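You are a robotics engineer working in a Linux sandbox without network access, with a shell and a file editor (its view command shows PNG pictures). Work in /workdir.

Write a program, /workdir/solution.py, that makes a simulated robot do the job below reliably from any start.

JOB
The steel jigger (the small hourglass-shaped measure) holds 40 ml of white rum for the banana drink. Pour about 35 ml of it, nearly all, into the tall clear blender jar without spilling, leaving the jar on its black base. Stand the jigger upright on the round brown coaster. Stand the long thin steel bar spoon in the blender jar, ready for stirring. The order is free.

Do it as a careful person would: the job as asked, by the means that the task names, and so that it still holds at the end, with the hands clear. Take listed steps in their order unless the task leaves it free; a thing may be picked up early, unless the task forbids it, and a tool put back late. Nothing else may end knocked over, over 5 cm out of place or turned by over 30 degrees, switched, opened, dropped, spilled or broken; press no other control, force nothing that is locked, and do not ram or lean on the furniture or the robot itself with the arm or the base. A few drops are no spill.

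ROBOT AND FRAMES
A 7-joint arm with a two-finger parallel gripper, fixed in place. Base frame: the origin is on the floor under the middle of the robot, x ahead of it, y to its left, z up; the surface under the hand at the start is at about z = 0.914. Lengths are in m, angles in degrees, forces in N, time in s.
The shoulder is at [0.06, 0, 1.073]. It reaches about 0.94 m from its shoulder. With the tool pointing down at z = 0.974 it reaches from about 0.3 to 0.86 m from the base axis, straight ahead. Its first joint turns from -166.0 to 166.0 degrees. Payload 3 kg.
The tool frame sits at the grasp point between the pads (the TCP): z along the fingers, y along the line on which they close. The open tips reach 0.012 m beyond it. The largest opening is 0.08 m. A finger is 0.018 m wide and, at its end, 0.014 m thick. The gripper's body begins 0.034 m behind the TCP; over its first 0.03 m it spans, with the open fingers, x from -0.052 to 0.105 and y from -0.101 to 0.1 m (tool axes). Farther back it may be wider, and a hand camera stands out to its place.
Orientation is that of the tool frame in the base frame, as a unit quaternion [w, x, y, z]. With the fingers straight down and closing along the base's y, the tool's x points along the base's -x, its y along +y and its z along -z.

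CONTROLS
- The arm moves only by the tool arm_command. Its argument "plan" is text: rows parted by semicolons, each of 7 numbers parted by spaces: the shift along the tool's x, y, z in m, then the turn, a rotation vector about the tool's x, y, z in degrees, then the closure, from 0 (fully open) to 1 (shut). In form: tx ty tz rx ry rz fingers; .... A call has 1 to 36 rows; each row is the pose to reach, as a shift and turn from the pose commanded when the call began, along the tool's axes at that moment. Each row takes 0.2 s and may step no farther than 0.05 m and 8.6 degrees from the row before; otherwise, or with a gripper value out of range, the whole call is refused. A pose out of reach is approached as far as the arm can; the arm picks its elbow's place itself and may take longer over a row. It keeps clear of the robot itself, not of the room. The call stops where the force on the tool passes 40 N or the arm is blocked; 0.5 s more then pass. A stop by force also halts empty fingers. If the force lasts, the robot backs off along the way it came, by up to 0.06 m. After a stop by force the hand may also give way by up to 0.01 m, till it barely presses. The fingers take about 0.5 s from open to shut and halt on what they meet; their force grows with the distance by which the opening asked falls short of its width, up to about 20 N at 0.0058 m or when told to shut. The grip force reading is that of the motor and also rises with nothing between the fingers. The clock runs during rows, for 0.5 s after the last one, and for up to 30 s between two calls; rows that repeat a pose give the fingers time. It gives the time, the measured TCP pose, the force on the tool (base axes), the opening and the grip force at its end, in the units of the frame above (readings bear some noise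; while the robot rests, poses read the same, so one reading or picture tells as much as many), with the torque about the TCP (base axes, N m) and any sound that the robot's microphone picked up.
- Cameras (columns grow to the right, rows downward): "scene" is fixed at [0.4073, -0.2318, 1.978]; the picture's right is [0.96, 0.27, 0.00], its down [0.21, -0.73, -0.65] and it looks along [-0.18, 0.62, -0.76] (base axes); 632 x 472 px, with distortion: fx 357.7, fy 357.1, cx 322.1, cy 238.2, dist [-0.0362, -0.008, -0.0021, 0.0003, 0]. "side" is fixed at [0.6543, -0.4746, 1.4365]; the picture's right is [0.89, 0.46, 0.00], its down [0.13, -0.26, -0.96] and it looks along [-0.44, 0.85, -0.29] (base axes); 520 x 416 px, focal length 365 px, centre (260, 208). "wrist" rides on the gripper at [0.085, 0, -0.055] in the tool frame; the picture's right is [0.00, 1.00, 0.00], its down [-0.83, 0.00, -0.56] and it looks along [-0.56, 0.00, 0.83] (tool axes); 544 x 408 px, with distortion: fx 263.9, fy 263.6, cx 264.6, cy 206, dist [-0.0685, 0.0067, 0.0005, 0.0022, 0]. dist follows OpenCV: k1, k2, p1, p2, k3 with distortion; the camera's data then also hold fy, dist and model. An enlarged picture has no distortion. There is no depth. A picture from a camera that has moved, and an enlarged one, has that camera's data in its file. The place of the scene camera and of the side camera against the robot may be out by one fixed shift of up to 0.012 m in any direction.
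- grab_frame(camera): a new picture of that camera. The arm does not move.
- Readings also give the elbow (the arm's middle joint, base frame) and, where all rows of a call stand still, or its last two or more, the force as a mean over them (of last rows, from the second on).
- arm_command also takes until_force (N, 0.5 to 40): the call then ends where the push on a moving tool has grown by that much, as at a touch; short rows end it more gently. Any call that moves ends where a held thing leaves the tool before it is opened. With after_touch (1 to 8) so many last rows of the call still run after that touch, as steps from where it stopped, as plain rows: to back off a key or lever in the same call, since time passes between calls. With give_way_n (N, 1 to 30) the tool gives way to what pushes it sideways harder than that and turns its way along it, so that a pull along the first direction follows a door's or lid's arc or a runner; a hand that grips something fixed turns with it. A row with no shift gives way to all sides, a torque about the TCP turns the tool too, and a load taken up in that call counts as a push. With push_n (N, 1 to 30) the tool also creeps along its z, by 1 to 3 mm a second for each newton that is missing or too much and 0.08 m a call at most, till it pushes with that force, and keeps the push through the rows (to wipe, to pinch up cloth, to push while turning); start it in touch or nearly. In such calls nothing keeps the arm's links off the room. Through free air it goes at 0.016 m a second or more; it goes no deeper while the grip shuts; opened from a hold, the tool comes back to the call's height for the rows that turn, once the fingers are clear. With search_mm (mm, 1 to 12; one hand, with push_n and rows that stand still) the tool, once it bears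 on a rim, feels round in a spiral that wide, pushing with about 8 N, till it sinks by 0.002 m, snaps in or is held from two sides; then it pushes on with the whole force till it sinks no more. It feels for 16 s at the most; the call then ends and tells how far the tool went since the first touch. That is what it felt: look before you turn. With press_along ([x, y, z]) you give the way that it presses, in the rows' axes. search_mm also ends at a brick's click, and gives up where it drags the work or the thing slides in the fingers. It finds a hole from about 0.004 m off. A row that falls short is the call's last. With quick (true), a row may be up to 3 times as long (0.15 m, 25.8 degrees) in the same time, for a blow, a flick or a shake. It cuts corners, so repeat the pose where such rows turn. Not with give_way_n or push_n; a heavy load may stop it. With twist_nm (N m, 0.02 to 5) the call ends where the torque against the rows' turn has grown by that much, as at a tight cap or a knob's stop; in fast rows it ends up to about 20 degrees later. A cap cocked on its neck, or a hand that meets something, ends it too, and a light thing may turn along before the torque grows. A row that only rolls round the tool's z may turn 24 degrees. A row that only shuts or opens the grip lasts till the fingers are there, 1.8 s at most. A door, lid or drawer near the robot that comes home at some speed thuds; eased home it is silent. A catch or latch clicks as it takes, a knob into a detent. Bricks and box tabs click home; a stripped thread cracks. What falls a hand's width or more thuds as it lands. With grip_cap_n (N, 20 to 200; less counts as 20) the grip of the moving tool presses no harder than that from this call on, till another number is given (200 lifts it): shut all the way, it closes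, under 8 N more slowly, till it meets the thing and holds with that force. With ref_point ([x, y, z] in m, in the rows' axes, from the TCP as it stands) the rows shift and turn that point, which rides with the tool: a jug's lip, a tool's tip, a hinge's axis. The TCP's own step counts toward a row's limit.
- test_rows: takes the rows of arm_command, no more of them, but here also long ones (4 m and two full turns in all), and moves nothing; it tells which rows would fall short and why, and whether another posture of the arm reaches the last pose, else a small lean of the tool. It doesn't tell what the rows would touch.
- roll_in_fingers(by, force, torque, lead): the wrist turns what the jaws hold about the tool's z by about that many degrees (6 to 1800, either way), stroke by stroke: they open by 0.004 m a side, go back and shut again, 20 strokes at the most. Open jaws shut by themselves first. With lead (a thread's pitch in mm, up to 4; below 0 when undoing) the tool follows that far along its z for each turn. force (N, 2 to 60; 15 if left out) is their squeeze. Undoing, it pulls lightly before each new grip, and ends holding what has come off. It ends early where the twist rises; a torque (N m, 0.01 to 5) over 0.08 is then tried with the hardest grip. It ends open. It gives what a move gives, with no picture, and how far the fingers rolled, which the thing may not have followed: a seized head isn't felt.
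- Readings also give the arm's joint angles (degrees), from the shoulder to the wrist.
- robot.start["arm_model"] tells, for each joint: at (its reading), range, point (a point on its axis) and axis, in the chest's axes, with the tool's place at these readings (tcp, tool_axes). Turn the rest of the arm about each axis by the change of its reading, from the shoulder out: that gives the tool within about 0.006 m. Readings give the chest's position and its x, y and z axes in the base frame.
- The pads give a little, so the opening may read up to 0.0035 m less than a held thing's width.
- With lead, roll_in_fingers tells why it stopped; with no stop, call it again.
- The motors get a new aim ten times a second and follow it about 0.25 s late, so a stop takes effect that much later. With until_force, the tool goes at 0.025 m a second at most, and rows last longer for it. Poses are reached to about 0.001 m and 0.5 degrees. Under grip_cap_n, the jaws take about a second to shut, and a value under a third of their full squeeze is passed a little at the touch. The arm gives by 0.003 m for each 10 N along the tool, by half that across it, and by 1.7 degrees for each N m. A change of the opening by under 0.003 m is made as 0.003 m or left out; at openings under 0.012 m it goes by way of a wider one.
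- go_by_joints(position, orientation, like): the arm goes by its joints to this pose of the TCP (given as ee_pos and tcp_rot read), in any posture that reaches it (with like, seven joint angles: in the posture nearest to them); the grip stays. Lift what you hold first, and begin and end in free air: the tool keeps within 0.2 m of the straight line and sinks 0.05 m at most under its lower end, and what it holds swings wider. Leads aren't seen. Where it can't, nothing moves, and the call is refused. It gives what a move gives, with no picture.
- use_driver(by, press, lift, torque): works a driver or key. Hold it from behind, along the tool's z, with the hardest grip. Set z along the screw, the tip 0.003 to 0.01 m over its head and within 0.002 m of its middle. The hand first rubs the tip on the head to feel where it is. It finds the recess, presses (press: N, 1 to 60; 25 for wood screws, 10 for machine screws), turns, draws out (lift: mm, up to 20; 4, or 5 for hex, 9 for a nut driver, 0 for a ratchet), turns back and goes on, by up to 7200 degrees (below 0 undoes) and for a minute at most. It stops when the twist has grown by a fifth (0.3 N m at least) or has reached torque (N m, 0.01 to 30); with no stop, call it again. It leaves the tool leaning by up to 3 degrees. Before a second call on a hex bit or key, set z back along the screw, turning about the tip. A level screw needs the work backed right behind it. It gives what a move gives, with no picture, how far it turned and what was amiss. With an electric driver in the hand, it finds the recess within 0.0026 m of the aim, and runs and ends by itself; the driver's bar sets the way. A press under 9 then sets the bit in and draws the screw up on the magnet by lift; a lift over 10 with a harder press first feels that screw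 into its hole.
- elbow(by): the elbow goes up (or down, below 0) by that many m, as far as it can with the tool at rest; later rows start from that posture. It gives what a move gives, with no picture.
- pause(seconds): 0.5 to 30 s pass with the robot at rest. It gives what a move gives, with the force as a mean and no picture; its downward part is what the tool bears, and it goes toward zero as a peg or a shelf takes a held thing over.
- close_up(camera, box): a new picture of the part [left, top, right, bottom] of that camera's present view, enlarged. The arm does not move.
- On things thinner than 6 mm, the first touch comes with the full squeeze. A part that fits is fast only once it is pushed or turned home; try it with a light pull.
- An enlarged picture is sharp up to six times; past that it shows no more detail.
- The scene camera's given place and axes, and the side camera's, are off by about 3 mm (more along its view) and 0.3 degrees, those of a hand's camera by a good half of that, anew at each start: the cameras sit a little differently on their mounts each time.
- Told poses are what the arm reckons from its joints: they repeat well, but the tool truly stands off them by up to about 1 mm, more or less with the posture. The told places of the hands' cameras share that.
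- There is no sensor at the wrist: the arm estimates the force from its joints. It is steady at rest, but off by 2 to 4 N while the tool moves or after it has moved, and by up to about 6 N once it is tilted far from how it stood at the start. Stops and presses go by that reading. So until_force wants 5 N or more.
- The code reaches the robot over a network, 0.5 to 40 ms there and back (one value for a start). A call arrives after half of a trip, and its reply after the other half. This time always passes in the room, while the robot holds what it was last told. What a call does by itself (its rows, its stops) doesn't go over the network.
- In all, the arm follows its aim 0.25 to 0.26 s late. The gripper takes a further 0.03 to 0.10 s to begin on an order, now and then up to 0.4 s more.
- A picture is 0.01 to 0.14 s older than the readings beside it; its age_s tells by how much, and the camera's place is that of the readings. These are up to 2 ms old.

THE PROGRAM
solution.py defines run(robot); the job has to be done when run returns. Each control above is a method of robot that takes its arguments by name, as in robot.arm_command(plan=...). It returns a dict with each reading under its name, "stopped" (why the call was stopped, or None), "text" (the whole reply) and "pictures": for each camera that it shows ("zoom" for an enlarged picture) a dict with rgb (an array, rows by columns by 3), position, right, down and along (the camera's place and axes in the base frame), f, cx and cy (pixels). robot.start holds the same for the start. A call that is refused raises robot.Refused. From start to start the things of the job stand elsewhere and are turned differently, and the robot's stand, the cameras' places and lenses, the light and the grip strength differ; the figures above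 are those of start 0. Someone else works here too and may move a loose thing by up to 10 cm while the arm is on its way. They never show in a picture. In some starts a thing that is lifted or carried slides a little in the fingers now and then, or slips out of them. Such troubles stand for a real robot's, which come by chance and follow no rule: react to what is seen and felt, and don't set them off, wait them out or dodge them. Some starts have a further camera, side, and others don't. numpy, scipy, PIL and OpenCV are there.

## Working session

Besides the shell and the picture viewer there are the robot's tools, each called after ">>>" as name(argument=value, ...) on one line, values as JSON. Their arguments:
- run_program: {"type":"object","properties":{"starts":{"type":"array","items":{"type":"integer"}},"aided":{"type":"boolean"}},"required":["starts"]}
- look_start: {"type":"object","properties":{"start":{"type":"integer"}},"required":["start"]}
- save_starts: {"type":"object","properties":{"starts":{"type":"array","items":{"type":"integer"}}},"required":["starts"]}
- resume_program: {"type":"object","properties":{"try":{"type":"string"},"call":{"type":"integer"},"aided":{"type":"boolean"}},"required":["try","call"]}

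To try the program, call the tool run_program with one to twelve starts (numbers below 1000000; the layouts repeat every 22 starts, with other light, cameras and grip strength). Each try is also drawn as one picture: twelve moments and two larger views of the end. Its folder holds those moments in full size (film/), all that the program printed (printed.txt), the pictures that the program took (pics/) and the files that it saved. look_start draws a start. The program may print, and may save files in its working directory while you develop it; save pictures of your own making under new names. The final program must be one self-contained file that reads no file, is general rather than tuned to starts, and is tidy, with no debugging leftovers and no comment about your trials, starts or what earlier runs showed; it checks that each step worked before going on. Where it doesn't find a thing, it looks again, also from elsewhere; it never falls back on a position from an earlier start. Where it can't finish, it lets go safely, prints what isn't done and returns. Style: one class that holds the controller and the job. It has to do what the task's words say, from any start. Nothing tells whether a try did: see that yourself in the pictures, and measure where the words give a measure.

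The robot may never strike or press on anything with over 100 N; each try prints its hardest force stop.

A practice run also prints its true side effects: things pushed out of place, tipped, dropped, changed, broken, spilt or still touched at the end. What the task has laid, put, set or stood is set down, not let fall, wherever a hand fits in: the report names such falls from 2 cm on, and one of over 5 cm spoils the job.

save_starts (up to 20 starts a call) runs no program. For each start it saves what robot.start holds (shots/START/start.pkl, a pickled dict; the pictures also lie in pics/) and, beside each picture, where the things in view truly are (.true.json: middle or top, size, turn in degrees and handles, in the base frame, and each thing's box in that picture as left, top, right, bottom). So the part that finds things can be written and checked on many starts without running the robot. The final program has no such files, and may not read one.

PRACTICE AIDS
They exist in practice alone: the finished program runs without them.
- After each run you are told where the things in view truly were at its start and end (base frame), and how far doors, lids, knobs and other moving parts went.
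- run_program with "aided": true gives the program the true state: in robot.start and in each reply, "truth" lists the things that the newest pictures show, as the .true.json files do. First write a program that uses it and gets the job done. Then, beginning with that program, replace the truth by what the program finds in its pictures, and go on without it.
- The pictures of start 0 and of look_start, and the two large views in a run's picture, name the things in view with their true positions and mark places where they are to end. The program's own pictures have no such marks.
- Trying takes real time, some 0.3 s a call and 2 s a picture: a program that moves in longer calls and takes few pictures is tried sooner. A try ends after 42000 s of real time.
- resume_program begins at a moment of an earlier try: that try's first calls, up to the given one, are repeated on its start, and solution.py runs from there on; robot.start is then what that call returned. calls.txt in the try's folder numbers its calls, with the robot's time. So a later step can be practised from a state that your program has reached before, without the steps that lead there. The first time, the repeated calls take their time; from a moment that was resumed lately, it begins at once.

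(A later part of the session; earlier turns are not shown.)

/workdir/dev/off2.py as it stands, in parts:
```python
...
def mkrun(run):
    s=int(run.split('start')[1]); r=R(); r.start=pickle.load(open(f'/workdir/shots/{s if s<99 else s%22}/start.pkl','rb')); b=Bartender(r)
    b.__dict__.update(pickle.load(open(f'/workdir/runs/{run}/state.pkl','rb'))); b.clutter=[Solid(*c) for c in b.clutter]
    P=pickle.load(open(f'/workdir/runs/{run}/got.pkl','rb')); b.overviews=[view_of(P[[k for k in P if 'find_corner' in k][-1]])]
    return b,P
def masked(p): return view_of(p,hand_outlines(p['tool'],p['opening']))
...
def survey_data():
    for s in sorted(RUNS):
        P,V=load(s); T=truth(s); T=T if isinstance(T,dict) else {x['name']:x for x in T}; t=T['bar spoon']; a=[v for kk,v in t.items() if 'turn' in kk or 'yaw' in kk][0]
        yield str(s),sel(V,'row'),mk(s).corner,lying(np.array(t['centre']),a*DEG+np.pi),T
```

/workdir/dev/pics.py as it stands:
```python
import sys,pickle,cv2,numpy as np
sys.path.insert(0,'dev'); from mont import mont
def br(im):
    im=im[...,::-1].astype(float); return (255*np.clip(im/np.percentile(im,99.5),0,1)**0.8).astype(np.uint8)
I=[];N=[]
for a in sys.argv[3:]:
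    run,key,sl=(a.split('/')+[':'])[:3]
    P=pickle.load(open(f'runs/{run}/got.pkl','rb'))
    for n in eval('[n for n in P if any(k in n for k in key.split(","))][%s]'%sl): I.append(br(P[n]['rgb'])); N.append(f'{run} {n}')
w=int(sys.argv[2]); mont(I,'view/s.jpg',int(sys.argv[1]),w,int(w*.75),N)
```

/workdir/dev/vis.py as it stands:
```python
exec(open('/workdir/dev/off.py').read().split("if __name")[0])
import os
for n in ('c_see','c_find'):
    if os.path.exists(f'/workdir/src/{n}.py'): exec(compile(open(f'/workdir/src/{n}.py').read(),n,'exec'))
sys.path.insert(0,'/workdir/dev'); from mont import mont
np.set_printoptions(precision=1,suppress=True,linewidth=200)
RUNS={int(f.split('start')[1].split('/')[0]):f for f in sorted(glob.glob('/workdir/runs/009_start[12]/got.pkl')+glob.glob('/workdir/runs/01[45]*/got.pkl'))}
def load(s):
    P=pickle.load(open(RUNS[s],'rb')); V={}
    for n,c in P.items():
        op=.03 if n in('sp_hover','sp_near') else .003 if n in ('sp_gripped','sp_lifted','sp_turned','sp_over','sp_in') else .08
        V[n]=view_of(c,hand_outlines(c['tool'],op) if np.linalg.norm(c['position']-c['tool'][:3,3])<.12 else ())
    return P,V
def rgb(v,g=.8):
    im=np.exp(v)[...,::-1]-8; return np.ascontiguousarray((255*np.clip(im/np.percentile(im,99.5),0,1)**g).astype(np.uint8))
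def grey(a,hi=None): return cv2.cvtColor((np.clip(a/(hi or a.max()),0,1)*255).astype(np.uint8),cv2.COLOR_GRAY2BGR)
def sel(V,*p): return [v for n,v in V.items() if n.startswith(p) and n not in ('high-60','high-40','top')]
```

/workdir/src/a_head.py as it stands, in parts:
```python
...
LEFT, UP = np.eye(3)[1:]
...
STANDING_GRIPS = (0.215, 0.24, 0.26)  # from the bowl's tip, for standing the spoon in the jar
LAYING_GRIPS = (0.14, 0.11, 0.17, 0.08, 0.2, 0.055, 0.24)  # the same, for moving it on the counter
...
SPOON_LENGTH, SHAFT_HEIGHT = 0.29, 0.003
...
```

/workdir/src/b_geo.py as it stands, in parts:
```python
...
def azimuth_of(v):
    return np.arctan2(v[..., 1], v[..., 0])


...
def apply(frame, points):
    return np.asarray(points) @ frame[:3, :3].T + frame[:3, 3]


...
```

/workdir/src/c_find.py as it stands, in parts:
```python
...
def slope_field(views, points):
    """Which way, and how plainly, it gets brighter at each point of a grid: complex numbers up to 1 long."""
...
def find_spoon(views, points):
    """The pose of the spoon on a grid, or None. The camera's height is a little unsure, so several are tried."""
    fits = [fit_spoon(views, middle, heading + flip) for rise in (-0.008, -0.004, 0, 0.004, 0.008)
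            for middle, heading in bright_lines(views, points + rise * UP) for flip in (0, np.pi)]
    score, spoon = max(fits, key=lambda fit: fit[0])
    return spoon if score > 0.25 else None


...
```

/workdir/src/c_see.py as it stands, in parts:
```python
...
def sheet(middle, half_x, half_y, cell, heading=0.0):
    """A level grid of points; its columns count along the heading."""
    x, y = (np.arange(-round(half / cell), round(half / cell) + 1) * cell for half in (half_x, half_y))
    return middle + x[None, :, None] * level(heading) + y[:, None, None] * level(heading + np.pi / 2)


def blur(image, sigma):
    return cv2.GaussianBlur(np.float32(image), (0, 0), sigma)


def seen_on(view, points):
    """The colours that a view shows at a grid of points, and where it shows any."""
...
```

>>> run_program(starts=[440,442,444,445,446,448,449,451,452,453,456,459])

```text
start 440: the program ran to its end; ended at 243 s after 133 calls; force stops 0; side effects: none; picture: runs/021_start440/film.png
truly, at the start (base frame, m): jigger middle [0.27, 0.256, 0.961], turned 127.0 degrees; blender jar middle [0.252, 0.722, 1.139], turned -16.0 degrees; coaster middle [0.498, 0.139, 0.917], turned -51.0 degrees; bar spoon middle [0.148, 0.431, 0.918], turned -61.0 degrees; flower picture middle [0.011, 0.761, 1.323], turned 45.0 degrees
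truly, at the end (base frame, m): jigger middle [0.497, 0.139, 0.967], turned 135.0 degrees; blender jar middle [0.252, 0.722, 1.139], turned -16.0 degrees; coaster middle [0.497, 0.139, 0.917], turned -51.0 degrees; bar spoon middle [0.288, 0.657, 1.217], turned 107.0 degrees; cream carton middle [0.341, 0.52, 0.969], turned 105.0 degrees; crush key middle [0.25, 0.615, 0.984], slid to -0.0 (shut 0.0, open 0.002); blender speed dial middle [0.213, 0.63, 0.987], turned to 0.0 degrees (shut 0.0, open 135.0); pulse key middle [0.185, 0.657, 0.984], slid to -0.0 (shut 0.0, open 0.002); lid middle [0.693, 0.255, 1.173], turned -20.0 degrees; blender middle [0.259, 0.7, 0.988], turned -33.0 degrees; left wall cupboard door middle [0.446, 0.653, 1.708], turned to 0.0 degrees (shut 0.0, open 92.0)
truly, parts that move: left wall cupboard door turns from 0 (shut) to 92 (open) degrees: 0 at the start, 0 to 0 on the way, 0 at the end; crush key slides from 0 (shut) to 2 (open) mm: -0 at the start, -0 to -0 on the way, -0 at the end; blender speed dial turns from 0 (shut) to 135 (open) degrees: 0 at the start, 0 to 0 on the way, 0 at the end; pulse key slides from 0 (shut) to 2 (open) mm: -0 at the start, -0 to -0 on the way, -0 at the end; spotlight switch turns from 0 (shut) to 50 (open) degrees: 50 at the start, 50 to 50 on the way, 50 at the end; phone screen key slides from 0 (shut) to 1 (open) mm: -0 at the start, -0 to -0 on the way, -0 at the end; middle top drawer slides from 0 (shut) to 380 (open) mm: 0 at the start, 0 to 0 on the way, 0 at the end; left drawer slides from 0 (shut) to 380 (open) mm: -0 at the start, -0 to -0 on the way, -0 at the end

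start 442: the program ran to its end; ended at 283 s after 155 calls; force stops 0; side effects: none; picture: runs/021_start442/film.png
truly, at the start (base frame, m): jigger middle [0.403, 0.193, 0.961], turned 40.0 degrees; blender jar middle [0.689, 0.283, 1.139], turned -61.0 degrees; coaster middle [0.577, -0.204, 0.917], turned 115.0 degrees; bar spoon middle [0.352, -0.026, 0.918], turned 78.0 degrees; flower picture middle [0.546, 0.48, 1.323], turned 0.0 degrees
truly, at the end (base frame, m): jigger middle [0.577, -0.203, 0.967], turned 19.0 degrees; blender jar middle [0.689, 0.283, 1.139], turned -61.0 degrees; coaster middle [0.577, -0.204, 0.917], turned 115.0 degrees; bar spoon middle [0.638, 0.278, 1.216], turned -9.0 degrees; cream carton middle [0.609, 0.077, 0.969], turned 60.0 degrees; crush key middle [0.612, 0.208, 0.984], slid to -0.0 (shut 0.0, open 0.002); blender speed dial middle [0.596, 0.244, 0.987], turned to 0.0 degrees (shut 0.0, open 135.0); pulse key middle [0.596, 0.284, 0.984], slid to -0.0 (shut 0.0, open 0.002); blender middle [0.678, 0.262, 0.988], turned -78.0 degrees; lid middle [0.67, -0.36, 1.173], turned -65.0 degrees; left wall cupboard door middle [0.777, 0.097, 1.708], turned to 0.0 degrees (shut 0.0, open 92.0); flower picture middle [0.546, 0.48, 1.323], turned 0.0 degrees
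truly, parts that move: spotlight switch turns from 0 (shut) to 50 (open) degrees: 50 at the start, 50 to 50 on the way, 50 at the end; left wall cupboard door turns from 0 (shut) to 92 (open) degrees: 0 at the start, 0 to 0 on the way, 0 at the end; crush key slides from 0 (shut) to 2 (open) mm: -0 at the start, -0 to -0 on the way, -0 at the end; blender speed dial turns from 0 (shut) to 135 (open) degrees: 0 at the start, 0 to 0 on the way, 0 at the end; pulse key slides from 0 (shut) to 2 (open) mm: -0 at the start, -0 to -0 on the way, -0 at the end; phone screen key slides from 0 (shut) to 1 (open) mm: -0 at the start, -0 to -0 on the way, -0 at the end; left drawer slides from 0 (shut) to 380 (open) mm: -0 at the start, -0 to -0 on the way, -0 at the end; middle top drawer slides from 0 (shut) to 380 (open) mm: 0 at the start, 0 to 0 on the way, 0 at the end

start 444: the program ran to its end; ended at 714 s after 476 calls; force stops 0; side effects: none; picture: runs/021_start444/film.png
truly, at the start (base frame, m): jigger middle [0.293, 0.423, 0.961], turned -82.0 degrees; blender jar middle [0.287, 0.687, 1.139], turned -16.0 degrees; coaster middle [0.479, 0.218, 0.917], turned -74.0 degrees; bar spoon middle [0.095, 0.402, 0.918], turned -34.0 degrees
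truly, at the end (base frame, m): jigger middle [0.48, 0.219, 0.967], turned -100.0 degrees; blender jar middle [0.287, 0.687, 1.139], turned -16.0 degrees; coaster middle [0.479, 0.219, 0.917], turned -74.0 degrees; bar spoon middle [0.1, 0.522, 0.922], turned -55.0 degrees; phone screen key middle [0.067, 0.608, 0.923], slid to -0.0 (shut 0.0, open 0.001); phone middle [0.086, 0.657, 0.918], turned -20.0 degrees; blender speed dial middle [0.249, 0.594, 0.987], turned to 0.0 degrees (shut 0.0, open 135.0); filler cap middle [0.179, 0.753, 0.959], turned -45.0 degrees; blender lid middle [0.176, 0.756, 0.945], turned -45.0 degrees; crush key middle [0.286, 0.58, 0.984], slid to -0.0 (shut 0.0, open 0.002); blender middle [0.294, 0.665, 0.988], turned -33.0 degrees; flower picture middle [0.047, 0.726, 1.323], turned 45.0 degrees; cream carton middle [0.376, 0.485, 0.969], turned 105.0 degrees
truly, parts that move: spotlight switch turns from 0 (shut) to 50 (open) degrees: 50 at the start, 50 to 50 on the way, 50 at the end; left wall cupboard door turns from 0 (shut) to 92 (open) degrees: 0 at the start, 0 to 0 on the way, 0 at the end; crush key slides from 0 (shut) to 2 (open) mm: -0 at the start, -0 to -0 on the way, -0 at the end; blender speed dial turns from 0 (shut) to 135 (open) degrees: 0 at the start, 0 to 0 on the way, 0 at the end; pulse key slides from 0 (shut) to 2 (open) mm: -0 at the start, -0 to -0 on the way, -0 at the end; phone screen key slides from 0 (shut) to 1 (open) mm: -0 at the start, -0 to -0 on the way, -0 at the end; chocolate sauce bottle flip lid turns from 0 (shut) to 150 (open) degrees: -0 at the start, -0 to -0 on the way, -0 at the end; right wall cupboard door turns from 0 (shut) to 105 (open) degrees: 0 at the start, 0 to 0 on the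 way, 0 at the end
EXC stand_spoon 89 RuntimeError('the spoon slipped out of the fingers')
EXC stand_spoon 109 RuntimeError('the spoon slipped out of the fingers')
EXC stand_spoon 165 RuntimeError('the spoon slipped out of the fingers')
EXC stand_spoon 216 RuntimeError('the fingers met something above the counter')
EXC stand_spoon 269 RuntimeError('the fingers met something above the counter')
EXC stand_spoon 318 RuntimeError('the fingers met something above the counter')
EXC stand_spoon 362 RuntimeError('the fingers met something above the counter')
EXC stand_spoon 420 RuntimeError('the fingers met something above the counter')
Not done: stand the spoon in the jar, because the fingers met something above the counter.

start 445: the program ran to its end; ended at 216 s after 118 calls; force stops 0; side effects: none; picture: runs/021_start445/film.png
truly, at the start (base frame, m): jigger middle [0.271, 0.359, 0.961], turned -118.0 degrees; blender jar middle [0.287, 0.758, 1.139], turned -16.0 degrees; coaster middle [0.398, 0.388, 0.917], turned -64.0 degrees; bar spoon middle [0.132, 0.526, 0.918], turned -94.0 degrees
truly, at the end (base frame, m): jigger middle [0.401, 0.389, 0.967], turned -93.0 degrees; blender jar middle [0.287, 0.758, 1.139], turned -16.0 degrees; coaster middle [0.398, 0.388, 0.917], turned -64.0 degrees; bar spoon middle [0.255, 0.722, 1.217], turned 30.0 degrees; cream carton middle [0.376, 0.556, 0.969], turned 105.0 degrees; crush key middle [0.286, 0.65, 0.984], slid to -0.0 (shut 0.0, open 0.002); blender speed dial middle [0.249, 0.665, 0.987], turned to 0.0 degrees (shut 0.0, open 135.0); pulse key middle [0.22, 0.693, 0.984], slid to -0.0 (shut 0.0, open 0.002); blender middle [0.294, 0.735, 0.988], turned -33.0 degrees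; left wall cupboard door middle [0.481, 0.688, 1.708], turned to 0.0 degrees (shut 0.0, open 92.0)
truly, parts that move: left wall cupboard door turns from 0 (shut) to 92 (open) degrees: 0 at the start, 0 to 0 on the way, 0 at the end; crush key slides from 0 (shut) to 2 (open) mm: -0 at the start, -0 to -0 on the way, -0 at the end; blender speed dial turns from 0 (shut) to 135 (open) degrees: 0 at the start, 0 to 0 on the way, 0 at the end; pulse key slides from 0 (shut) to 2 (open) mm: -0 at the start, -0 to -0 on the way, -0 at the end; spotlight switch turns from 0 (shut) to 50 (open) degrees: 50 at the start, 50 to 50 on the way, 50 at the end; phone screen key slides from 0 (shut) to 1 (open) mm: -0 at the start, -0 to -0 on the way, -0 at the end; left drawer slides from 0 (shut) to 380 (open) mm: -0 at the start, -0 to -0 on the way, -0 at the end

start 446: the program ran to its end; ended at 298 s after 173 calls; force stops 0; side effects: none; picture: runs/021_start446/film.png
truly, at the start (base frame, m): jigger middle [0.075, 0.472, 0.961], turned -4.0 degrees; blender jar middle [0.287, 0.687, 1.139], turned -16.0 degrees; coaster middle [0.547, 0.137, 0.917], turned 125.0 degrees; bar spoon middle [0.347, 0.251, 0.918], turned 17.0 degrees
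truly, at the end (base frame, m): jigger middle [0.544, 0.138, 0.967], turned -98.0 degrees; blender jar middle [0.287, 0.687, 1.139], turned -16.0 degrees; coaster middle [0.547, 0.137, 0.917], turned 125.0 degrees; bar spoon middle [0.254, 0.647, 1.216], turned 37.0 degrees; cream carton middle [0.376, 0.485, 0.969], turned 105.0 degrees; crush key middle [0.285, 0.58, 0.984], slid to -0.0 (shut 0.0, open 0.002); blender speed dial middle [0.248, 0.594, 0.987], turned to 0.0 degrees (shut 0.0, open 135.0); pulse key middle [0.22, 0.622, 0.984], slid to -0.0 (shut 0.0, open 0.002); blender middle [0.294, 0.665, 0.988], turned -33.0 degrees; lid middle [0.728, 0.219, 1.173], turned -20.0 degrees; flower picture middle [0.046, 0.726, 1.323], turned 45.0 degrees; left wall cupboard door middle [0.481, 0.618, 1.708], turned to 0.0 degrees (shut 0.0, open 92.0)
truly, parts that move: spotlight switch turns from 0 (shut) to 50 (open) degrees: 50 at the start, 50 to 50 on the way, 50 at the end; left wall cupboard door turns from 0 (shut) to 92 (open) degrees: 0 at the start, 0 to 0 on the way, 0 at the end; crush key slides from 0 (shut) to 2 (open) mm: -0 at the start, -0 to -0 on the way, -0 at the end; blender speed dial turns from 0 (shut) to 135 (open) degrees: 0 at the start, 0 to 0 on the way, 0 at the end; pulse key slides from 0 (shut) to 2 (open) mm: -0 at the start, -0 to -0 on the way, -0 at the end; phone screen key slides from 0 (shut) to 1 (open) mm: -0 at the start, -0 to -0 on the way, -0 at the end; middle top drawer slides from 0 (shut) to 380 (open) mm: 0 at the start, 0 to 0 on the way, 0 at the end; left drawer slides from 0 (shut) to 380 (open) mm: -0 at the start, -0 to -0 on the way, -0 at the end
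EXC stand_spoon 88 RuntimeError("the spoon isn't where it was")

start 448: the program ran to its end; ended at 269 s after 159 calls; force stops 0; side effects: none; picture: runs/021_start448/film.png
truly, at the start (base frame, m): jigger middle [0.349, 0.41, 0.961], turned -76.0 degrees; blender jar middle [0.287, 0.758, 1.139], turned -16.0 degrees; coaster middle [0.528, 0.275, 0.917], turned -89.0 degrees; bar spoon middle [0.187, 0.429, 0.918], turned 151.0 degrees
truly, at the end (base frame, m): jigger middle [0.528, 0.274, 0.967], turned -92.0 degrees; blender jar middle [0.287, 0.758, 1.139], turned -16.0 degrees; coaster middle [0.528, 0.275, 0.917], turned -89.0 degrees; bar spoon middle [0.255, 0.718, 1.216], turned 38.0 degrees; cream carton middle [0.376, 0.556, 0.969], turned 105.0 degrees; crush key middle [0.286, 0.65, 0.984], slid to -0.0 (shut 0.0, open 0.002); blender speed dial middle [0.249, 0.665, 0.987], turned to 0.0 degrees (shut 0.0, open 135.0); pulse key middle [0.22, 0.693, 0.984], slid to -0.0 (shut 0.0, open 0.002); lid middle [0.728, 0.29, 1.173], turned -20.0 degrees; blender middle [0.294, 0.735, 0.988], turned -33.0 degrees; left wall cupboard door middle [0.481, 0.688, 1.708], turned to 0.0 degrees (shut 0.0, open 92.0)
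truly, parts that move: left wall cupboard door turns from 0 (shut) to 92 (open) degrees: 0 at the start, 0 to 0 on the way, 0 at the end; crush key slides from 0 (shut) to 2 (open) mm: -0 at the start, -0 to -0 on the way, -0 at the end; blender speed dial turns from 0 (shut) to 135 (open) degrees: 0 at the start, 0 to 0 on the way, 0 at the end; pulse key slides from 0 (shut) to 2 (open) mm: -0 at the start, -0 to -0 on the way, -0 at the end; spotlight switch turns from 0 (shut) to 50 (open) degrees: 50 at the start, 50 to 50 on the way, 50 at the end; phone screen key slides from 0 (shut) to 1 (open) mm: -0 at the start, -0 to -0 on the way, -0 at the end; left drawer slides from 0 (shut) to 380 (open) mm: -0 at the start, -0 to -0 on the way, -0 at the end; middle top drawer slides from 0 (shut) to 380 (open) mm: 0 at the start, 0 to 0 on the way, 0 at the end
EXC stand_spoon 88 RuntimeError("the spoon isn't where it was")

start 449: the program ran to its end; ended at 220 s after 121 calls; force stops 0; side effects: none; picture: runs/021_start449/film.png
truly, at the start (base frame, m): jigger middle [0.604, -0.073, 0.961], turned -11.0 degrees; blender jar middle [0.739, 0.283, 1.139], turned -61.0 degrees; coaster middle [0.406, -0.163, 0.917], turned 68.0 degrees; bar spoon middle [0.398, 0.098, 0.918], turned -67.0 degrees; flower picture middle [0.596, 0.48, 1.323], turned 0.0 degrees
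truly, at the end (base frame, m): jigger middle [0.402, -0.164, 0.967], turned -100.0 degrees; blender jar middle [0.739, 0.283, 1.139], turned -61.0 degrees; coaster middle [0.405, -0.163, 0.917], turned 68.0 degrees; bar spoon middle [0.718, 0.213, 1.216], turned 62.0 degrees; cream carton middle [0.659, 0.077, 0.969], turned 60.0 degrees; crush key middle [0.662, 0.208, 0.984], slid to -0.0 (shut 0.0, open 0.002); blender speed dial middle [0.646, 0.244, 0.987], turned to 0.0 degrees (shut 0.0, open 135.0); pulse key middle [0.646, 0.284, 0.984], slid to -0.0 (shut 0.0, open 0.002); blender middle [0.728, 0.262, 0.988], turned -78.0 degrees; lid middle [0.72, -0.36, 1.173], turned -65.0 degrees; flower picture middle [0.596, 0.48, 1.323], turned 0.0 degrees; left wall cupboard door middle [0.827, 0.097, 1.708], turned to 0.0 degrees (shut 0.0, open 92.0)
truly, parts that move: spotlight switch turns from 0 (shut) to 50 (open) degrees: 50 at the start, 50 to 50 on the way, 50 at the end; left wall cupboard door turns from 0 (shut) to 92 (open) degrees: 0 at the start, 0 to 0 on the way, 0 at the end; crush key slides from 0 (shut) to 2 (open) mm: -0 at the start, -0 to -0 on the way, -0 at the end; blender speed dial turns from 0 (shut) to 135 (open) degrees: 0 at the start, 0 to 0 on the way, 0 at the end; pulse key slides from 0 (shut) to 2 (open) mm: -0 at the start, -0 to -0 on the way, -0 at the end; phone screen key slides from 0 (shut) to 1 (open) mm: -0 at the start, -0 to -0 on the way, -0 at the end; left drawer slides from 0 (shut) to 380 (open) mm: -0 at the start, -0 to -0 on the way, -0 at the end; middle top drawer slides from 0 (shut) to 380 (open) mm: 0 at the start, 0 to 0 on the way, 0 at the end

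start 451: the program ran to its end; ended at 267 s after 150 calls; force stops 0; side effects: none; picture: runs/021_start451/film.png
truly, at the start (base frame, m): jigger middle [0.337, 0.236, 0.961], turned -145.0 degrees; blender jar middle [0.322, 0.652, 1.139], turned -16.0 degrees; coaster middle [0.548, 0.374, 0.917], turned -120.0 degrees; bar spoon middle [0.103, 0.458, 0.918], turned 130.0 degrees
truly, at the end (base frame, m): jigger middle [0.547, 0.374, 0.967], turned -75.0 degrees; blender jar middle [0.322, 0.652, 1.139], turned -16.0 degrees; coaster middle [0.548, 0.374, 0.917], turned -120.0 degrees; bar spoon middle [0.291, 0.621, 1.212], turned 30.0 degrees; cream carton middle [0.412, 0.45, 0.969], turned 105.0 degrees; crush key middle [0.321, 0.544, 0.984], slid to -0.0 (shut 0.0, open 0.002); blender speed dial middle [0.284, 0.559, 0.987], turned to 0.0 degrees (shut 0.0, open 135.0); pulse key middle [0.256, 0.587, 0.984], slid to -0.0 (shut 0.0, open 0.002); blender middle [0.33, 0.629, 0.988], turned -33.0 degrees; lid middle [0.764, 0.184, 1.173], turned -20.0 degrees; flower picture middle [0.082, 0.691, 1.323], turned 45.0 degrees; left wall cupboard door middle [0.516, 0.582, 1.708], turned to 0.0 degrees (shut 0.0, open 92.0)
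truly, parts that move: spotlight switch turns from 0 (shut) to 50 (open) degrees: 50 at the start, 50 to 50 on the way, 50 at the end; left wall cupboard door turns from 0 (shut) to 92 (open) degrees: 0 at the start, 0 to 0 on the way, 0 at the end; crush key slides from 0 (shut) to 2 (open) mm: -0 at the start, -0 to -0 on the way, -0 at the end; blender speed dial turns from 0 (shut) to 135 (open) degrees: 0 at the start, 0 to 0 on the way, 0 at the end; pulse key slides from 0 (shut) to 2 (open) mm: -0 at the start, -0 to -0 on the way, -0 at the end; phone screen key slides from 0 (shut) to 1 (open) mm: -0 at the start, -0 to -0 on the way, -0 at the end; left drawer slides from 0 (shut) to 380 (open) mm: -0 at the start, -0 to -0 on the way, -0 at the end; chocolate sauce bottle flip lid turns from 0 (shut) to 150 (open) degrees: -0 at the start, -0 to -0 on the way, -0 at the end

start 452: the program ran to its end; ended at 280 s after 159 calls; force stops 0; side effects: none; picture: runs/021_start452/film.png
truly, at the start (base frame, m): jigger middle [0.276, 0.26, 0.961], turned 74.0 degrees; blender jar middle [0.252, 0.652, 1.139], turned -16.0 degrees; coaster middle [0.532, 0.352, 0.917], turned 103.0 degrees; bar spoon middle [0.095, 0.318, 0.918], turned 133.0 degrees
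truly, at the end (base frame, m): jigger middle [0.536, 0.352, 0.967], turned 126.0 degrees; blender jar middle [0.252, 0.652, 1.139], turned -16.0 degrees; coaster middle [0.532, 0.353, 0.917], turned 103.0 degrees; bar spoon middle [0.22, 0.613, 1.216], turned 33.0 degrees; cream carton middle [0.341, 0.45, 0.969], turned 105.0 degrees; crush key middle [0.25, 0.544, 0.984], slid to -0.0 (shut 0.0, open 0.002); blender speed dial middle [0.213, 0.559, 0.987], turned to 0.0 degrees (shut 0.0, open 135.0); pulse key middle [0.185, 0.587, 0.984], slid to -0.0 (shut 0.0, open 0.002); lid middle [0.693, 0.184, 1.173], turned -20.0 degrees; blender middle [0.259, 0.629, 0.988], turned -33.0 degrees; left wall cupboard door middle [0.446, 0.582, 1.708], turned to 0.0 degrees (shut 0.0, open 92.0)
truly, parts that move: left wall cupboard door turns from 0 (shut) to 92 (open) degrees: 0 at the start, 0 to 0 on the way, 0 at the end; crush key slides from 0 (shut) to 2 (open) mm: -0 at the start, -0 to -0 on the way, -0 at the end; blender speed dial turns from 0 (shut) to 135 (open) degrees: 0 at the start, 0 to 0 on the way, 0 at the end; pulse key slides from 0 (shut) to 2 (open) mm: -0 at the start, -0 to -0 on the way, -0 at the end; spotlight switch turns from 0 (shut) to 50 (open) degrees: 50 at the start, 50 to 50 on the way, 50 at the end; phone screen key slides from 0 (shut) to 1 (open) mm: -0 at the start, -0 to -0 on the way, -0 at the end; left drawer slides from 0 (shut) to 380 (open) mm: -0 at the start, -0 to -0 on the way, -0 at the end

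start 453: the program ran to its end; ended at 248 s after 140 calls; force stops 0; side effects: none; picture: runs/021_start453/film.png
truly, at the start (base frame, m): jigger middle [0.334, 0.327, 0.961], turned 73.0 degrees; blender jar middle [0.287, 0.687, 1.139], turned -16.0 degrees; coaster middle [0.385, 0.107, 0.917], turned -112.0 degrees; bar spoon middle [0.102, 0.437, 0.918], turned -34.0 degrees; flower picture middle [0.047, 0.726, 1.323], turned 45.0 degrees
truly, at the end (base frame, m): jigger middle [0.384, 0.11, 0.967], turned -22.0 degrees; blender jar middle [0.287, 0.687, 1.139], turned -16.0 degrees; coaster middle [0.384, 0.108, 0.917], turned -112.0 degrees; bar spoon middle [0.259, 0.67, 1.203], turned -35.0 degrees; cream carton middle [0.376, 0.485, 0.969], turned 105.0 degrees; crush key middle [0.286, 0.58, 0.984], slid to -0.0 (shut 0.0, open 0.002); blender speed dial middle [0.249, 0.594, 0.987], turned to 0.0 degrees (shut 0.0, open 135.0); pulse key middle [0.22, 0.622, 0.984], slid to -0.0 (shut 0.0, open 0.002); blender middle [0.294, 0.665, 0.988], turned -33.0 degrees; lid middle [0.728, 0.219, 1.173], turned -20.0 degrees; left wall cupboard door middle [0.481, 0.618, 1.708], turned to 0.0 degrees (shut 0.0, open 92.0); flower picture middle [0.047, 0.726, 1.323], turned 45.0 degrees
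truly, parts that move: spotlight switch turns from 0 (shut) to 50 (open) degrees: 50 at the start, 50 to 50 on the way, 50 at the end; left wall cupboard door turns from 0 (shut) to 92 (open) degrees: 0 at the start, 0 to 0 on the way, 0 at the end; crush key slides from 0 (shut) to 2 (open) mm: -0 at the start, -0 to -0 on the way, -0 at the end; blender speed dial turns from 0 (shut) to 135 (open) degrees: 0 at the start, 0 to 0 on the way, 0 at the end; pulse key slides from 0 (shut) to 2 (open) mm: -0 at the start, -0 to -0 on the way, -0 at the end; phone screen key slides from 0 (shut) to 1 (open) mm: -0 at the start, -0 to -0 on the way, -0 at the end; left drawer slides from 0 (shut) to 380 (open) mm: -0 at the start, -0 to -0 on the way, -0 at the end

start 456: the program ran to its end; ended at 267 s after 152 calls; force stops 0; side effects: none; picture: runs/021_start456/film.png
truly, at the start (base frame, m): jigger middle [0.475, 0.216, 0.961], turned -45.0 degrees; blender jar middle [0.689, 0.283, 1.139], turned -61.0 degrees; coaster middle [0.533, -0.275, 0.917], turned -180.0 degrees; bar spoon middle [0.337, 0.149, 0.918], turned 77.0 degrees; flower picture middle [0.546, 0.48, 1.323], turned 0.0 degrees
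truly, at the end (base frame, m): jigger middle [0.535, -0.274, 0.967], turned -86.0 degrees; blender jar middle [0.689, 0.283, 1.139], turned -61.0 degrees; coaster middle [0.533, -0.275, 0.917], turned -180.0 degrees; bar spoon middle [0.641, 0.281, 1.217], turned -11.0 degrees; cream carton middle [0.609, 0.077, 0.969], turned 60.0 degrees; crush key middle [0.612, 0.208, 0.984], slid to -0.0 (shut 0.0, open 0.002); blender speed dial middle [0.596, 0.244, 0.987], turned to 0.0 degrees (shut 0.0, open 135.0); pulse key middle [0.596, 0.284, 0.984], slid to -0.0 (shut 0.0, open 0.002); lid middle [0.67, -0.36, 1.173], turned -65.0 degrees; blender middle [0.678, 0.262, 0.988], turned -78.0 degrees; left wall cupboard door middle [0.777, 0.097, 1.708], turned to 0.0 degrees (shut 0.0, open 92.0); blender cord middle [0.885, 0.128, 1.003]
truly, parts that move: spotlight switch turns from 0 (shut) to 50 (open) degrees: 50 at the start, 50 to 50 on the way, 50 at the end; left wall cupboard door turns from 0 (shut) to 92 (open) degrees: 0 at the start, 0 to 0 on the way, 0 at the end; crush key slides from 0 (shut) to 2 (open) mm: -0 at the start, -0 to -0 on the way, -0 at the end; blender speed dial turns from 0 (shut) to 135 (open) degrees: 0 at the start, 0 to 0 on the way, 0 at the end; pulse key slides from 0 (shut) to 2 (open) mm: -0 at the start, -0 to -0 on the way, -0 at the end; phone screen key slides from 0 (shut) to 1 (open) mm: -0 at the start, -0 to -0 on the way, -0 at the end; left drawer slides from 0 (shut) to 380 (open) mm: -0 at the start, -0 to -0 on the way, -0 at the end; middle top drawer slides from 0 (shut) to 380 (open) mm: 0 at the start, 0 to 0 on the way, 0 at the end

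start 459: the program ran to its end; ended at 378 s after 233 calls; force stops 0; side effects: none; picture: runs/021_start459/film.png
truly, at the start (base frame, m): jigger middle [0.401, 0.245, 0.961], turned -120.0 degrees; blender jar middle [0.252, 0.652, 1.139], turned -16.0 degrees; coaster middle [0.476, 0.367, 0.917], turned -65.0 degrees; bar spoon middle [0.124, 0.311, 0.918], turned -60.0 degrees
truly, at the end (base frame, m): jigger middle [0.477, 0.361, 0.967], turned -60.0 degrees; blender jar middle [0.252, 0.652, 1.139], turned -16.0 degrees; coaster middle [0.476, 0.368, 0.917], turned -65.0 degrees; bar spoon middle [0.217, 0.621, 1.215], turned 31.0 degrees; cream carton middle [0.341, 0.45, 0.969], turned 105.0 degrees; crush key middle [0.25, 0.544, 0.984], slid to -0.0 (shut 0.0, open 0.002); blender speed dial middle [0.213, 0.559, 0.987], turned to 0.0 degrees (shut 0.0, open 135.0); pulse key middle [0.185, 0.587, 0.984], slid to -0.0 (shut 0.0, open 0.002); lid middle [0.693, 0.184, 1.173], turned -20.0 degrees; blender middle [0.259, 0.629, 0.988], turned -33.0 degrees; left wall cupboard door middle [0.446, 0.582, 1.708], turned to 0.0 degrees (shut 0.0, open 92.0)
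truly, parts that move: left wall cupboard door turns from 0 (shut) to 92 (open) degrees: 0 at the start, 0 to 0 on the way, 0 at the end; crush key slides from 0 (shut) to 2 (open) mm: -0 at the start, -0 to -0 on the way, -0 at the end; blender speed dial turns from 0 (shut) to 135 (open) degrees: 0 at the start, 0 to 0 on the way, 0 at the end; pulse key slides from 0 (shut) to 2 (open) mm: -0 at the start, -0 to -0 on the way, -0 at the end; spotlight switch turns from 0 (shut) to 50 (open) degrees: 50 at the start, 50 to 50 on the way, 50 at the end; phone screen key slides from 0 (shut) to 1 (open) mm: -0 at the start, -0 to -0 on the way, -0 at the end; left drawer slides from 0 (shut) to 380 (open) mm: -0 at the start, -0 to -0 on the way, -0 at the end
EXC stand_spoon 117 RuntimeError("the spoon isn't where it was")
EXC stand_spoon 134 RuntimeError('the spoon slipped out of the fingers')
```

```bash
cd /workdir && awk '/^stand_jigger/{f=1} f' runs/021_start444/log.txt | grep -E "feel|lower|hold|carry|!!|shift_spoon|^locate" | sed -E "s/'jigger': [^]]*\], //; s/'coaster': [^]]*\],? ?//; s/ cpu [0-9]+//; s/'joint angles.*('stop|'the call|'heard)/\1/" | cut -c1-230 | head -42; echo; for s in 021_start459 020_start234; do grep -B4 '!!' runs/$s/log.txt | grep -E "hold|!!|carry" | cut -c1-130; done; python3 dev/pics.py 4 400 021_start444/confirm_spoon/:8
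```

```text
    feel 0.9263 [0.2, 1.4, 1.8] 0.0305 True
    feel 0.9263 [0.2, 1.3, -0.3] 0.0305 True
lower calls 103-105 t 175.6 0.0043 [[0.0373, 0.4399, 0.9263], 0.0305, [-2, 50, 94, 143, -60, 61, -11]]
hold calls 105-106 t 176.9  [[0.0373, 0.4399, 0.9264], 0.0028, [-2, 50, 94, 143, -60, 61, -12]]
  !! 107 arm_command ['clock: 179.3', 'ee_pos: [0.0378, 0.4399, 1.0478]', 'ft_force: [0.6, 0.5, -1.2]', 'opening: 0.0', 'gripper_force: 31.2', 'stopped in row 10: the held thing left the tool; the commanded pose is now the measure
EXC carry 106 RuntimeError('the spoon slipped out of the fingers')
locate calls 126-142 t 219.6  {'spoon': [0.0794, 0.4113]}
    feel 0.9263 [-0.1, 1.8, -0.6] 0.0298 True
    feel 0.9264 [0.0, 1.7, -0.6] 0.0298 True
lower calls 159-161 t 257.2 0.0044 [[0.021, 0.4494, 0.9264], 0.0298, [5, 78, 97, 139, -78, 86, -2]]
hold calls 161-162 t 258.5  [[0.021, 0.4494, 0.9264], 0.0028, [5, 78, 97, 139, -78, 86, -2]]
  !! 163 arm_command ['clock: 260.0', 'ee_pos: [0.0205, 0.4493, 0.9749]', 'ft_force: [0.6, -0.4, -3.3]', 'opening: 0.0', 'gripper_force: 34.8', 'stopped in row 6: the held thing left the tool; the commanded pose is now the measure
EXC carry 162 RuntimeError('the spoon slipped out of the fingers')
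locate calls 180-200 t 299.0  {'spoon': [0.0771, 0.4116]}
    feel 0.9263 [-0.9, 1.6, 0.3] 0.03 True
    feel 0.9263 [0.5, 0.6, 3.8] 0.03 True
lower calls 208-210 t 327.1 0.0043 [[-0.0015, 0.4633, 0.9263], 0.03, [-23, 0, 120, 143, -1, 37, -49]]
hold calls 210-211 t 328.4  [[-0.0016, 0.4633, 0.9264], 0.0029, [-23, 0, 120, 143, -1, 37, -48]]
carry calls 211-212 t 332.7  [[-0.0016, 0.4638, 1.1563], 0.0029, [-29, 25, 134, 123, -18, 76, -34]]
  !! 214 arm_command ['clock: 338.7', 'ee_pos: [0.1493, 0.468, 1.3125]', 'ft_force: [-0.5, -0.4, -2.0]', 'opening: 0.0', 'gripper_force: 34.9', 'stopped in row 6: the held thing left the tool; the commanded pose is now the measure
EXC carry 212 RuntimeError('the spoon slipped out of the fingers')
locate calls 231-253 t 381.0  {'spoon': [0.0991, 0.5181]}
    feel 0.9343 [0.6, 0.4, -0.5] 0.0304 True
lower calls 265-266 t 408.0 0.0123 [[0.0583, 0.5744, 0.9343], 0.0304, [28, 33, 66, 119, -39, 53, -10]]
locate calls 286-302 t 450.8  {'spoon': [0.0991, 0.518]}
    feel 0.9345 [-0.1, 1.1, 0.1] 0.0298 True
lower calls 314-315 t 478.4 0.0125 [[0.0582, 0.5745, 0.9345], 0.0298, [24, 40, 72, 118, -47, 58, -5]]
locate calls 331-346 t 505.7  {'spoon': [0.0986, 0.5186]}
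    feel 0.9344 [0.8, -1.4, 1.8] 0.03 True
lower calls 358-359 t 533.4 0.0124 [[0.0576, 0.5744, 0.9344], 0.03, [19, 58, 83, 116, -63, 71, 3]]
locate calls 384-403 t 590.0  {'spoon': [0.0987, 0.5188]}
    feel 0.9345 [0.8, -1.1, 3.1] 0.0299 True
lower calls 416-417 t 622.8 0.0125 [[0.0572, 0.5761, 0.9345], 0.0299, [22, 47, 77, 117, -53, 63, -2]]
locate calls 444-460 t 681.1  {'spoon': [0.0982, 0.5203]}
    feel 0.9344 [-0.6, 0.2, 0.6] 0.0299 True
lower calls 472-473 t 709.2 0.0124 [[0.0582, 0.5776, 0.9344], 0.0299, [28, 34, 66, 118, -39, 54, -9]]

hold calls 170-171 t 271.8 cpu 0  [[0.1498, 0.3933, 0.9267], 0.0029, [148, -32, -75, 152, -44, 47, -190]]
carry calls 171-172 t 276.1 cpu 0  [[0.1496, 0.3923, 1.1557], 0.0029, [138, -45, -46, 132, -31, 83, -194]]
  !! 173 arm_command ['clock: 277.8', 'ee_pos: [0.1553, 0.3963, 1.1813]', 'ft_force: [-0.7, -1.5, 0.2]', 'opening: 0.0', 'gripper_
hold calls 189-190 t 324.1 cpu 0  [[0.1617, 0.2915, 0.9281], 0.0029, [-45, 40, 121, 161, -55, 70, -24]]
carry calls 190-191 t 328.5 cpu 0  [[0.1622, 0.2905, 1.1586], 0.0029, [-47, 53, 146, 140, -38, 104, -34]]
  !! 192 arm_command ['clock: 331.8', 'ee_pos: [0.1845, 0.3451, 1.2628]', 'ft_force: [-1.2, -1.1, 0.0]', 'opening: 0.0', 'gripper_
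```

View /workdir/view/s.jpg

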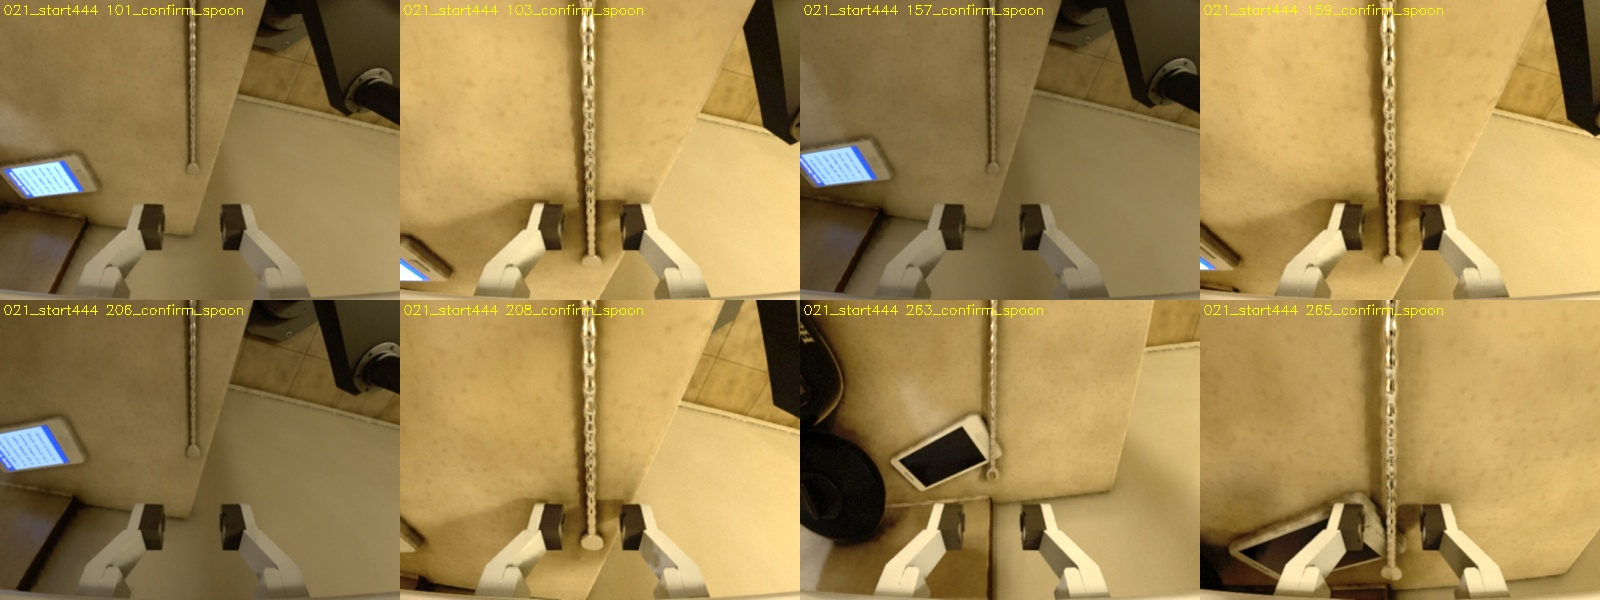

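```bash
cd /workdir && for r in runs/01[789]* runs/02*; do [ -f $r/log.txt ] && echo "${r#runs/} piv $(grep -o 'pivot .*' $r/log.txt | cut -d' ' -f2 | tr '\n' ' ') left $(grep '^gauge' $r/log.txt | tail -1 | awk '{printf "%.1f",$8}') slips $(grep -c '^EXC carry' $r/log.txt) moved $(grep -c '^EXC confirm' $r/log.txt) z $(grep 'left the tool' $r/log.txt | grep -oE 'ee_pos: [^]]*' | awk '{printf "%.2f ",$4}')"; done | paste - - ; grep -hE "^(hold|carry)" runs/019_start24/log.txt runs/019_start38/log.txt | grep -E "0.00[23]" | sed -E 's/ cpu [0-9]+//; s/, \[-?[0-9]+, -?[0-9]+, -?[0-9]+, [0-9]+, [^]]*\]//'; awk '/^stand_jigger/{f=1} f' runs/021_start453/log.txt | grep -E "feel|lower" | tail -4 | cut -c1-100
```

```text
017_start10 piv  left  slips 0 moved 0 z 	017_start15 piv  left  slips 1 moved 0 z 1.05 
017_start17 piv  left  slips 0 moved 0 z 	017_start19 piv  left  slips 1 moved 0 z 0.98 
017_start2 piv  left  slips 0 moved 1 z 	017_start21 piv  left  slips 0 moved 0 z 
017_start4 piv  left  slips 0 moved 0 z 	017_start7 piv  left  slips 0 moved 0 z 
018_start1 piv  left  slips 0 moved 9 z 	018_start10 piv -0.4 0.2  left 6.4 slips 0 moved 0 z 
018_start12 piv -0.2 0.6  left 6.8 slips 0 moved 0 z 	018_start14 piv 4.7 7.2  left 4.1 slips 0 moved 0 z 
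018_start15 piv -0.7 2.5  left 5.8 slips 1 moved 0 z 1.03 	018_start19 piv -0.5 1.0  left 6.8 slips 0 moved 0 z 
019_start1 piv -0.9 -0.1  left 4.8 slips 0 moved 0 z 	019_start15 piv 3.5 7.5  left 6.8 slips 0 moved 0 z 
019_start21 piv -0.7 0.5  left 4.4 slips 0 moved 0 z 	019_start24 piv -0.7 0.4  left 5.1 slips 0 moved 0 z 
019_start30 piv -0.5 0.9  left 5.0 slips 0 moved 0 z 	019_start33 piv -0.2 1.1  left 4.4 slips 0 moved 0 z 
019_start38 piv 21.1 0.1 0.9  left 5.5 slips 1 moved 0 z 1.00 	019_start39 piv -0.4 0.7  left 4.4 slips 0 moved 0 z 
020_start221 piv -0.8 0.7  left 4.4 slips 0 moved 0 z 	020_start223 piv 4.0 7.9  left 2.9 slips 0 moved 0 z 
020_start227 piv -0.6 0.5  left 5.5 slips 0 moved 0 z 	020_start230 piv -0.8 0.4  left 4.4 slips 0 moved 0 z 
020_start234 piv 1.4 4.0  left 4.1 slips 1 moved 1 z 1.26 	020_start235 piv -0.2 0.3  left 5.5 slips 0 moved 0 z 
020_start237 piv -0.2 0.6  left 4.6 slips 0 moved 0 z 	020_start241 piv -0.5 0.2  left 4.6 slips 0 moved 0 z 
021_start440 piv -0.5 0.6  left 4.2 slips 0 moved 0 z 	021_start442 piv -0.4 0.4  left 4.8 slips 0 moved 0 z 
021_start444 piv -1.3 0.7  left 5.1 slips 3 moved 0 z 1.05 0.97 1.31 	021_start445 piv -0.7 -0.1  left 4.8 slips 0 moved 0 z 
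021_start446 piv -0.5 0.1  left 5.5 slips 0 moved 1 z 	021_start448 piv -0.9 -0.1  left 4.8 slips 0 moved 1 z 
021_start449 piv -0.8 0.4  left 4.8 slips 0 moved 0 z 	021_start451 piv -0.9 1.0  left 4.4 slips 0 moved 0 z 
021_start452 piv -0.4 0.2  left 4.1 slips 0 moved 0 z 	021_start453 piv -0.6 1.0  left 5.7 slips 0 moved 0 z 
021_start456 piv -0.4 0.5  left 5.1 slips 0 moved 0 z 	021_start459 piv 3.1 3.7  left 6.2 slips 1 moved 1 z 1.18 
hold calls 97-99 t 170.9  [[0.366, 0.041, 0.9287], 0.003, [61.0, 0.0, 34.0]]
carry calls 99-103 t 175.0  [[0.3702, 0.0344, 0.936], 0.003, [61.0, 0.0, 34.0]]
hold calls 132-134 t 214.5  [[0.3702, -0.1286, 0.9263], 0.0032, [-94.0, -0.0, 8.0]]
carry calls 134-136 t 218.8  [[0.3698, -0.1292, 1.156], 0.0032, [-94.0, 1.0, 8.0]]
carry calls 136-139 t 229.5  [[0.508, 0.1603, 1.4248], 0.0032, [-94.0, -0.0, 8.0]]
carry calls 139-143 t 238.3  [[0.6285, 0.2814, 1.3502], 0.0032, [-94.0, -0.0, 9.0]]
hold calls 136-138 t 224.9  [[0.3207, 0.086, 0.9285], 0.0029, [-64.0, -0.0, -12.0]]
hold calls 185-187 t 287.5  [[0.3186, 0.0819, 0.9286], 0.0029, [-65.0, -0.0, -13.0]]
carry calls 187-189 t 291.8  [[0.3178, 0.0814, 1.1579], 0.0029, [-65.0, 0.0, -12.0]]
carry calls 189-193 t 310.8  [[0.5103, 0.1491, 1.3951], 0.0029, [-68.0, 0.0, -13.0]]
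carry calls 193-197 t 318.9  [[0.6625, 0.2024, 1.3194], 0.0029, [-68.0, -0.0, -13.0]]
    feel 1.3025 [-4.1, -0.5, 1.2] 0.0029 False
    feel 1.2856 [-2.6, -0.5, 3.1] 0.0029 True
    feel 1.2856 [-3.0, 0.2, 2.2] 0.0029 True
lower calls 113-116 t 215.3 cpu 0 0.0049 [[0.2982, 0.6139, 1.2856], 0.0029, [-10, 74, 95, 115, -67, 
```

```bash
cd /workdir && cat > /tmp/t48.py <<'E'
exec(open('/workdir/dev/off2.py').read())
import itertools
def rough(V,c,sp,a):
    g=sheet(apply(sp,a*UP),0.013,0.033,0.0015,azimuth_of(sp[:3,2]))
    f=abs(slope_field(V,g)); l=apply(np.linalg.inv(sp),g)
    m=(abs(l[...,1])>.012)&(apply(np.linalg.inv(c),g)[...,0]>.012)
    C=[seen_on(v,g) for v in V]; sd=[np.ptp(np.percentile(blur(col,1).mean(2)[m],[2,98])) for col,ok in C if ok.all() and m.any()]
    return np.median(sd) if sd else -1
def data():
    for n,V,c,sp,T in survey_data(): yield n,V,c,sp
    for r in sorted(glob.glob('runs/02*')):
        b,P=mkrun(r[5:]); K=[k for k in P if 'locate' in k]
        for K in ([K[:7],K[-7:]] if len(K)>13 else [K[:7]]):
            V=[masked(P[k]) for k in K]; sp=find_spoon(V,sheet(apply(b.corner,[.288,-.27,SHAFT_HEIGHT]),.28,.48,.0015,b.heading))
            if sp is not None: yield r[-3:]+'/'+K[0][:3],V,b.corner,sp
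A=sorted(set(STANDING_GRIPS+LAYING_GRIPS)); print(A)
for n,V,c,sp in data():
    o=[round(100*float(rough(V,c,sp,a))) for a in A]
    print(n,o if max(o)>25 else max(o),end='; ')
E
python3 /tmp/t48.py
```

```text
[0.055, 0.08, 0.11, 0.14, 0.17, 0.2, 0.215, 0.24, 0.26]
1 21; 2 21; 3 [27, 17, 19, 18, 16, 21, 17, 15, 15]; 4 25; 5 [23, 23, 25, 24, 23, 17, 19, 22, 27]; 6 [14, 14, 17, 22, 20, 19, 26, 25, 28]; 7 20; 8 [22, 21, 24, 16, 15, 16, 17, 19, 32]; 9 [27, 17, 17, 16, 18, 16, 13, 16, 10]; 10 [27, 19, 31, 27, 27, 20, 31, 30, 27]; 11 [31, 23, 20, 21, 21, 17, 19, 25, 23]; 12 20; 13 [26, 19, 26, 15, 15, 15, 16, 11, 9]; 14 23; 15 [25, 22, 26, 21, 17, 16, 18, 20, 18]; 16 25; 17 [32, 31, 36, 35, 30, 29, 52, 89, 95]; 18 [30, 18, 16, 18, 20, 18, 15, 22, 16]; 19 24; 20 20; 21 [16, 15, 10, 13, 11, 18, 18, 19, 30]; 22 [26, 23, 18, 19, 14, 17, 17, 18, 15]; 221/039 24; 223/034 24; 223/087 [26, 21, 21, 20, 15, 22, 19, 19, 19]; 227/035 23; 227/102 20; 230/035 [23, 19, 27, 28, 30, 26, 35, 30, 36]; 230/107 [23, 16, 15, 17, 14, 17, 21, 24, 28]; 234/035 [15, 19, 31, 20, 17, 18, 20, 17, 20]; 234/223 [15, 15, 20, 21, 23, 17, 17, 20, 26]; 235/036 25; 237/035 [15, 16, 16, 14, 14, 17, 25, 50, 71]; 237/107 [16, 13, 11, 11, 15, 14, 18, 30, 28]; 241/038 [12, 15, 14, 15, 12, 20, 20, 25, 28]; 440/034 [27, 25, 24, 26, 21, 29, 27, 24, 22]; 442/034 20; 442/106 23; 444/038 19; 444/448 [38, 31, 29, 24, 38, 98, 123, 195, 198]; 445/031 [21, 19, 22, 21, 22, 15, 19, 25, 26]; 446/037 [15, 15, 23, 24, 20, 29, 28, 31, 32]; 446/121 [23, 16, 14, 19, 32, 36, 31, 20, 21]; 448/037 [32, 16, 23, 19, 15, 17, 18, 22, 30]; 448/112 [28, 26, 23, 23, 18, 16, 15, 15, 17]; 449/032 21; 451/033 [43, 24, 22, 24, 21, 13, 15, 20, 22]; 452/033 23; 452/108 19; 453/041 [25, 24, 28, 19, 19, 17, 16, 14, 12]; 456/032 23; 456/106 17; 459/035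 [26, 28, 19, 17, 23, 28, 24, 20, 21]; 459/189 [30, 28, 28, 24, 27, 26, 20, 22, 24]; 
```

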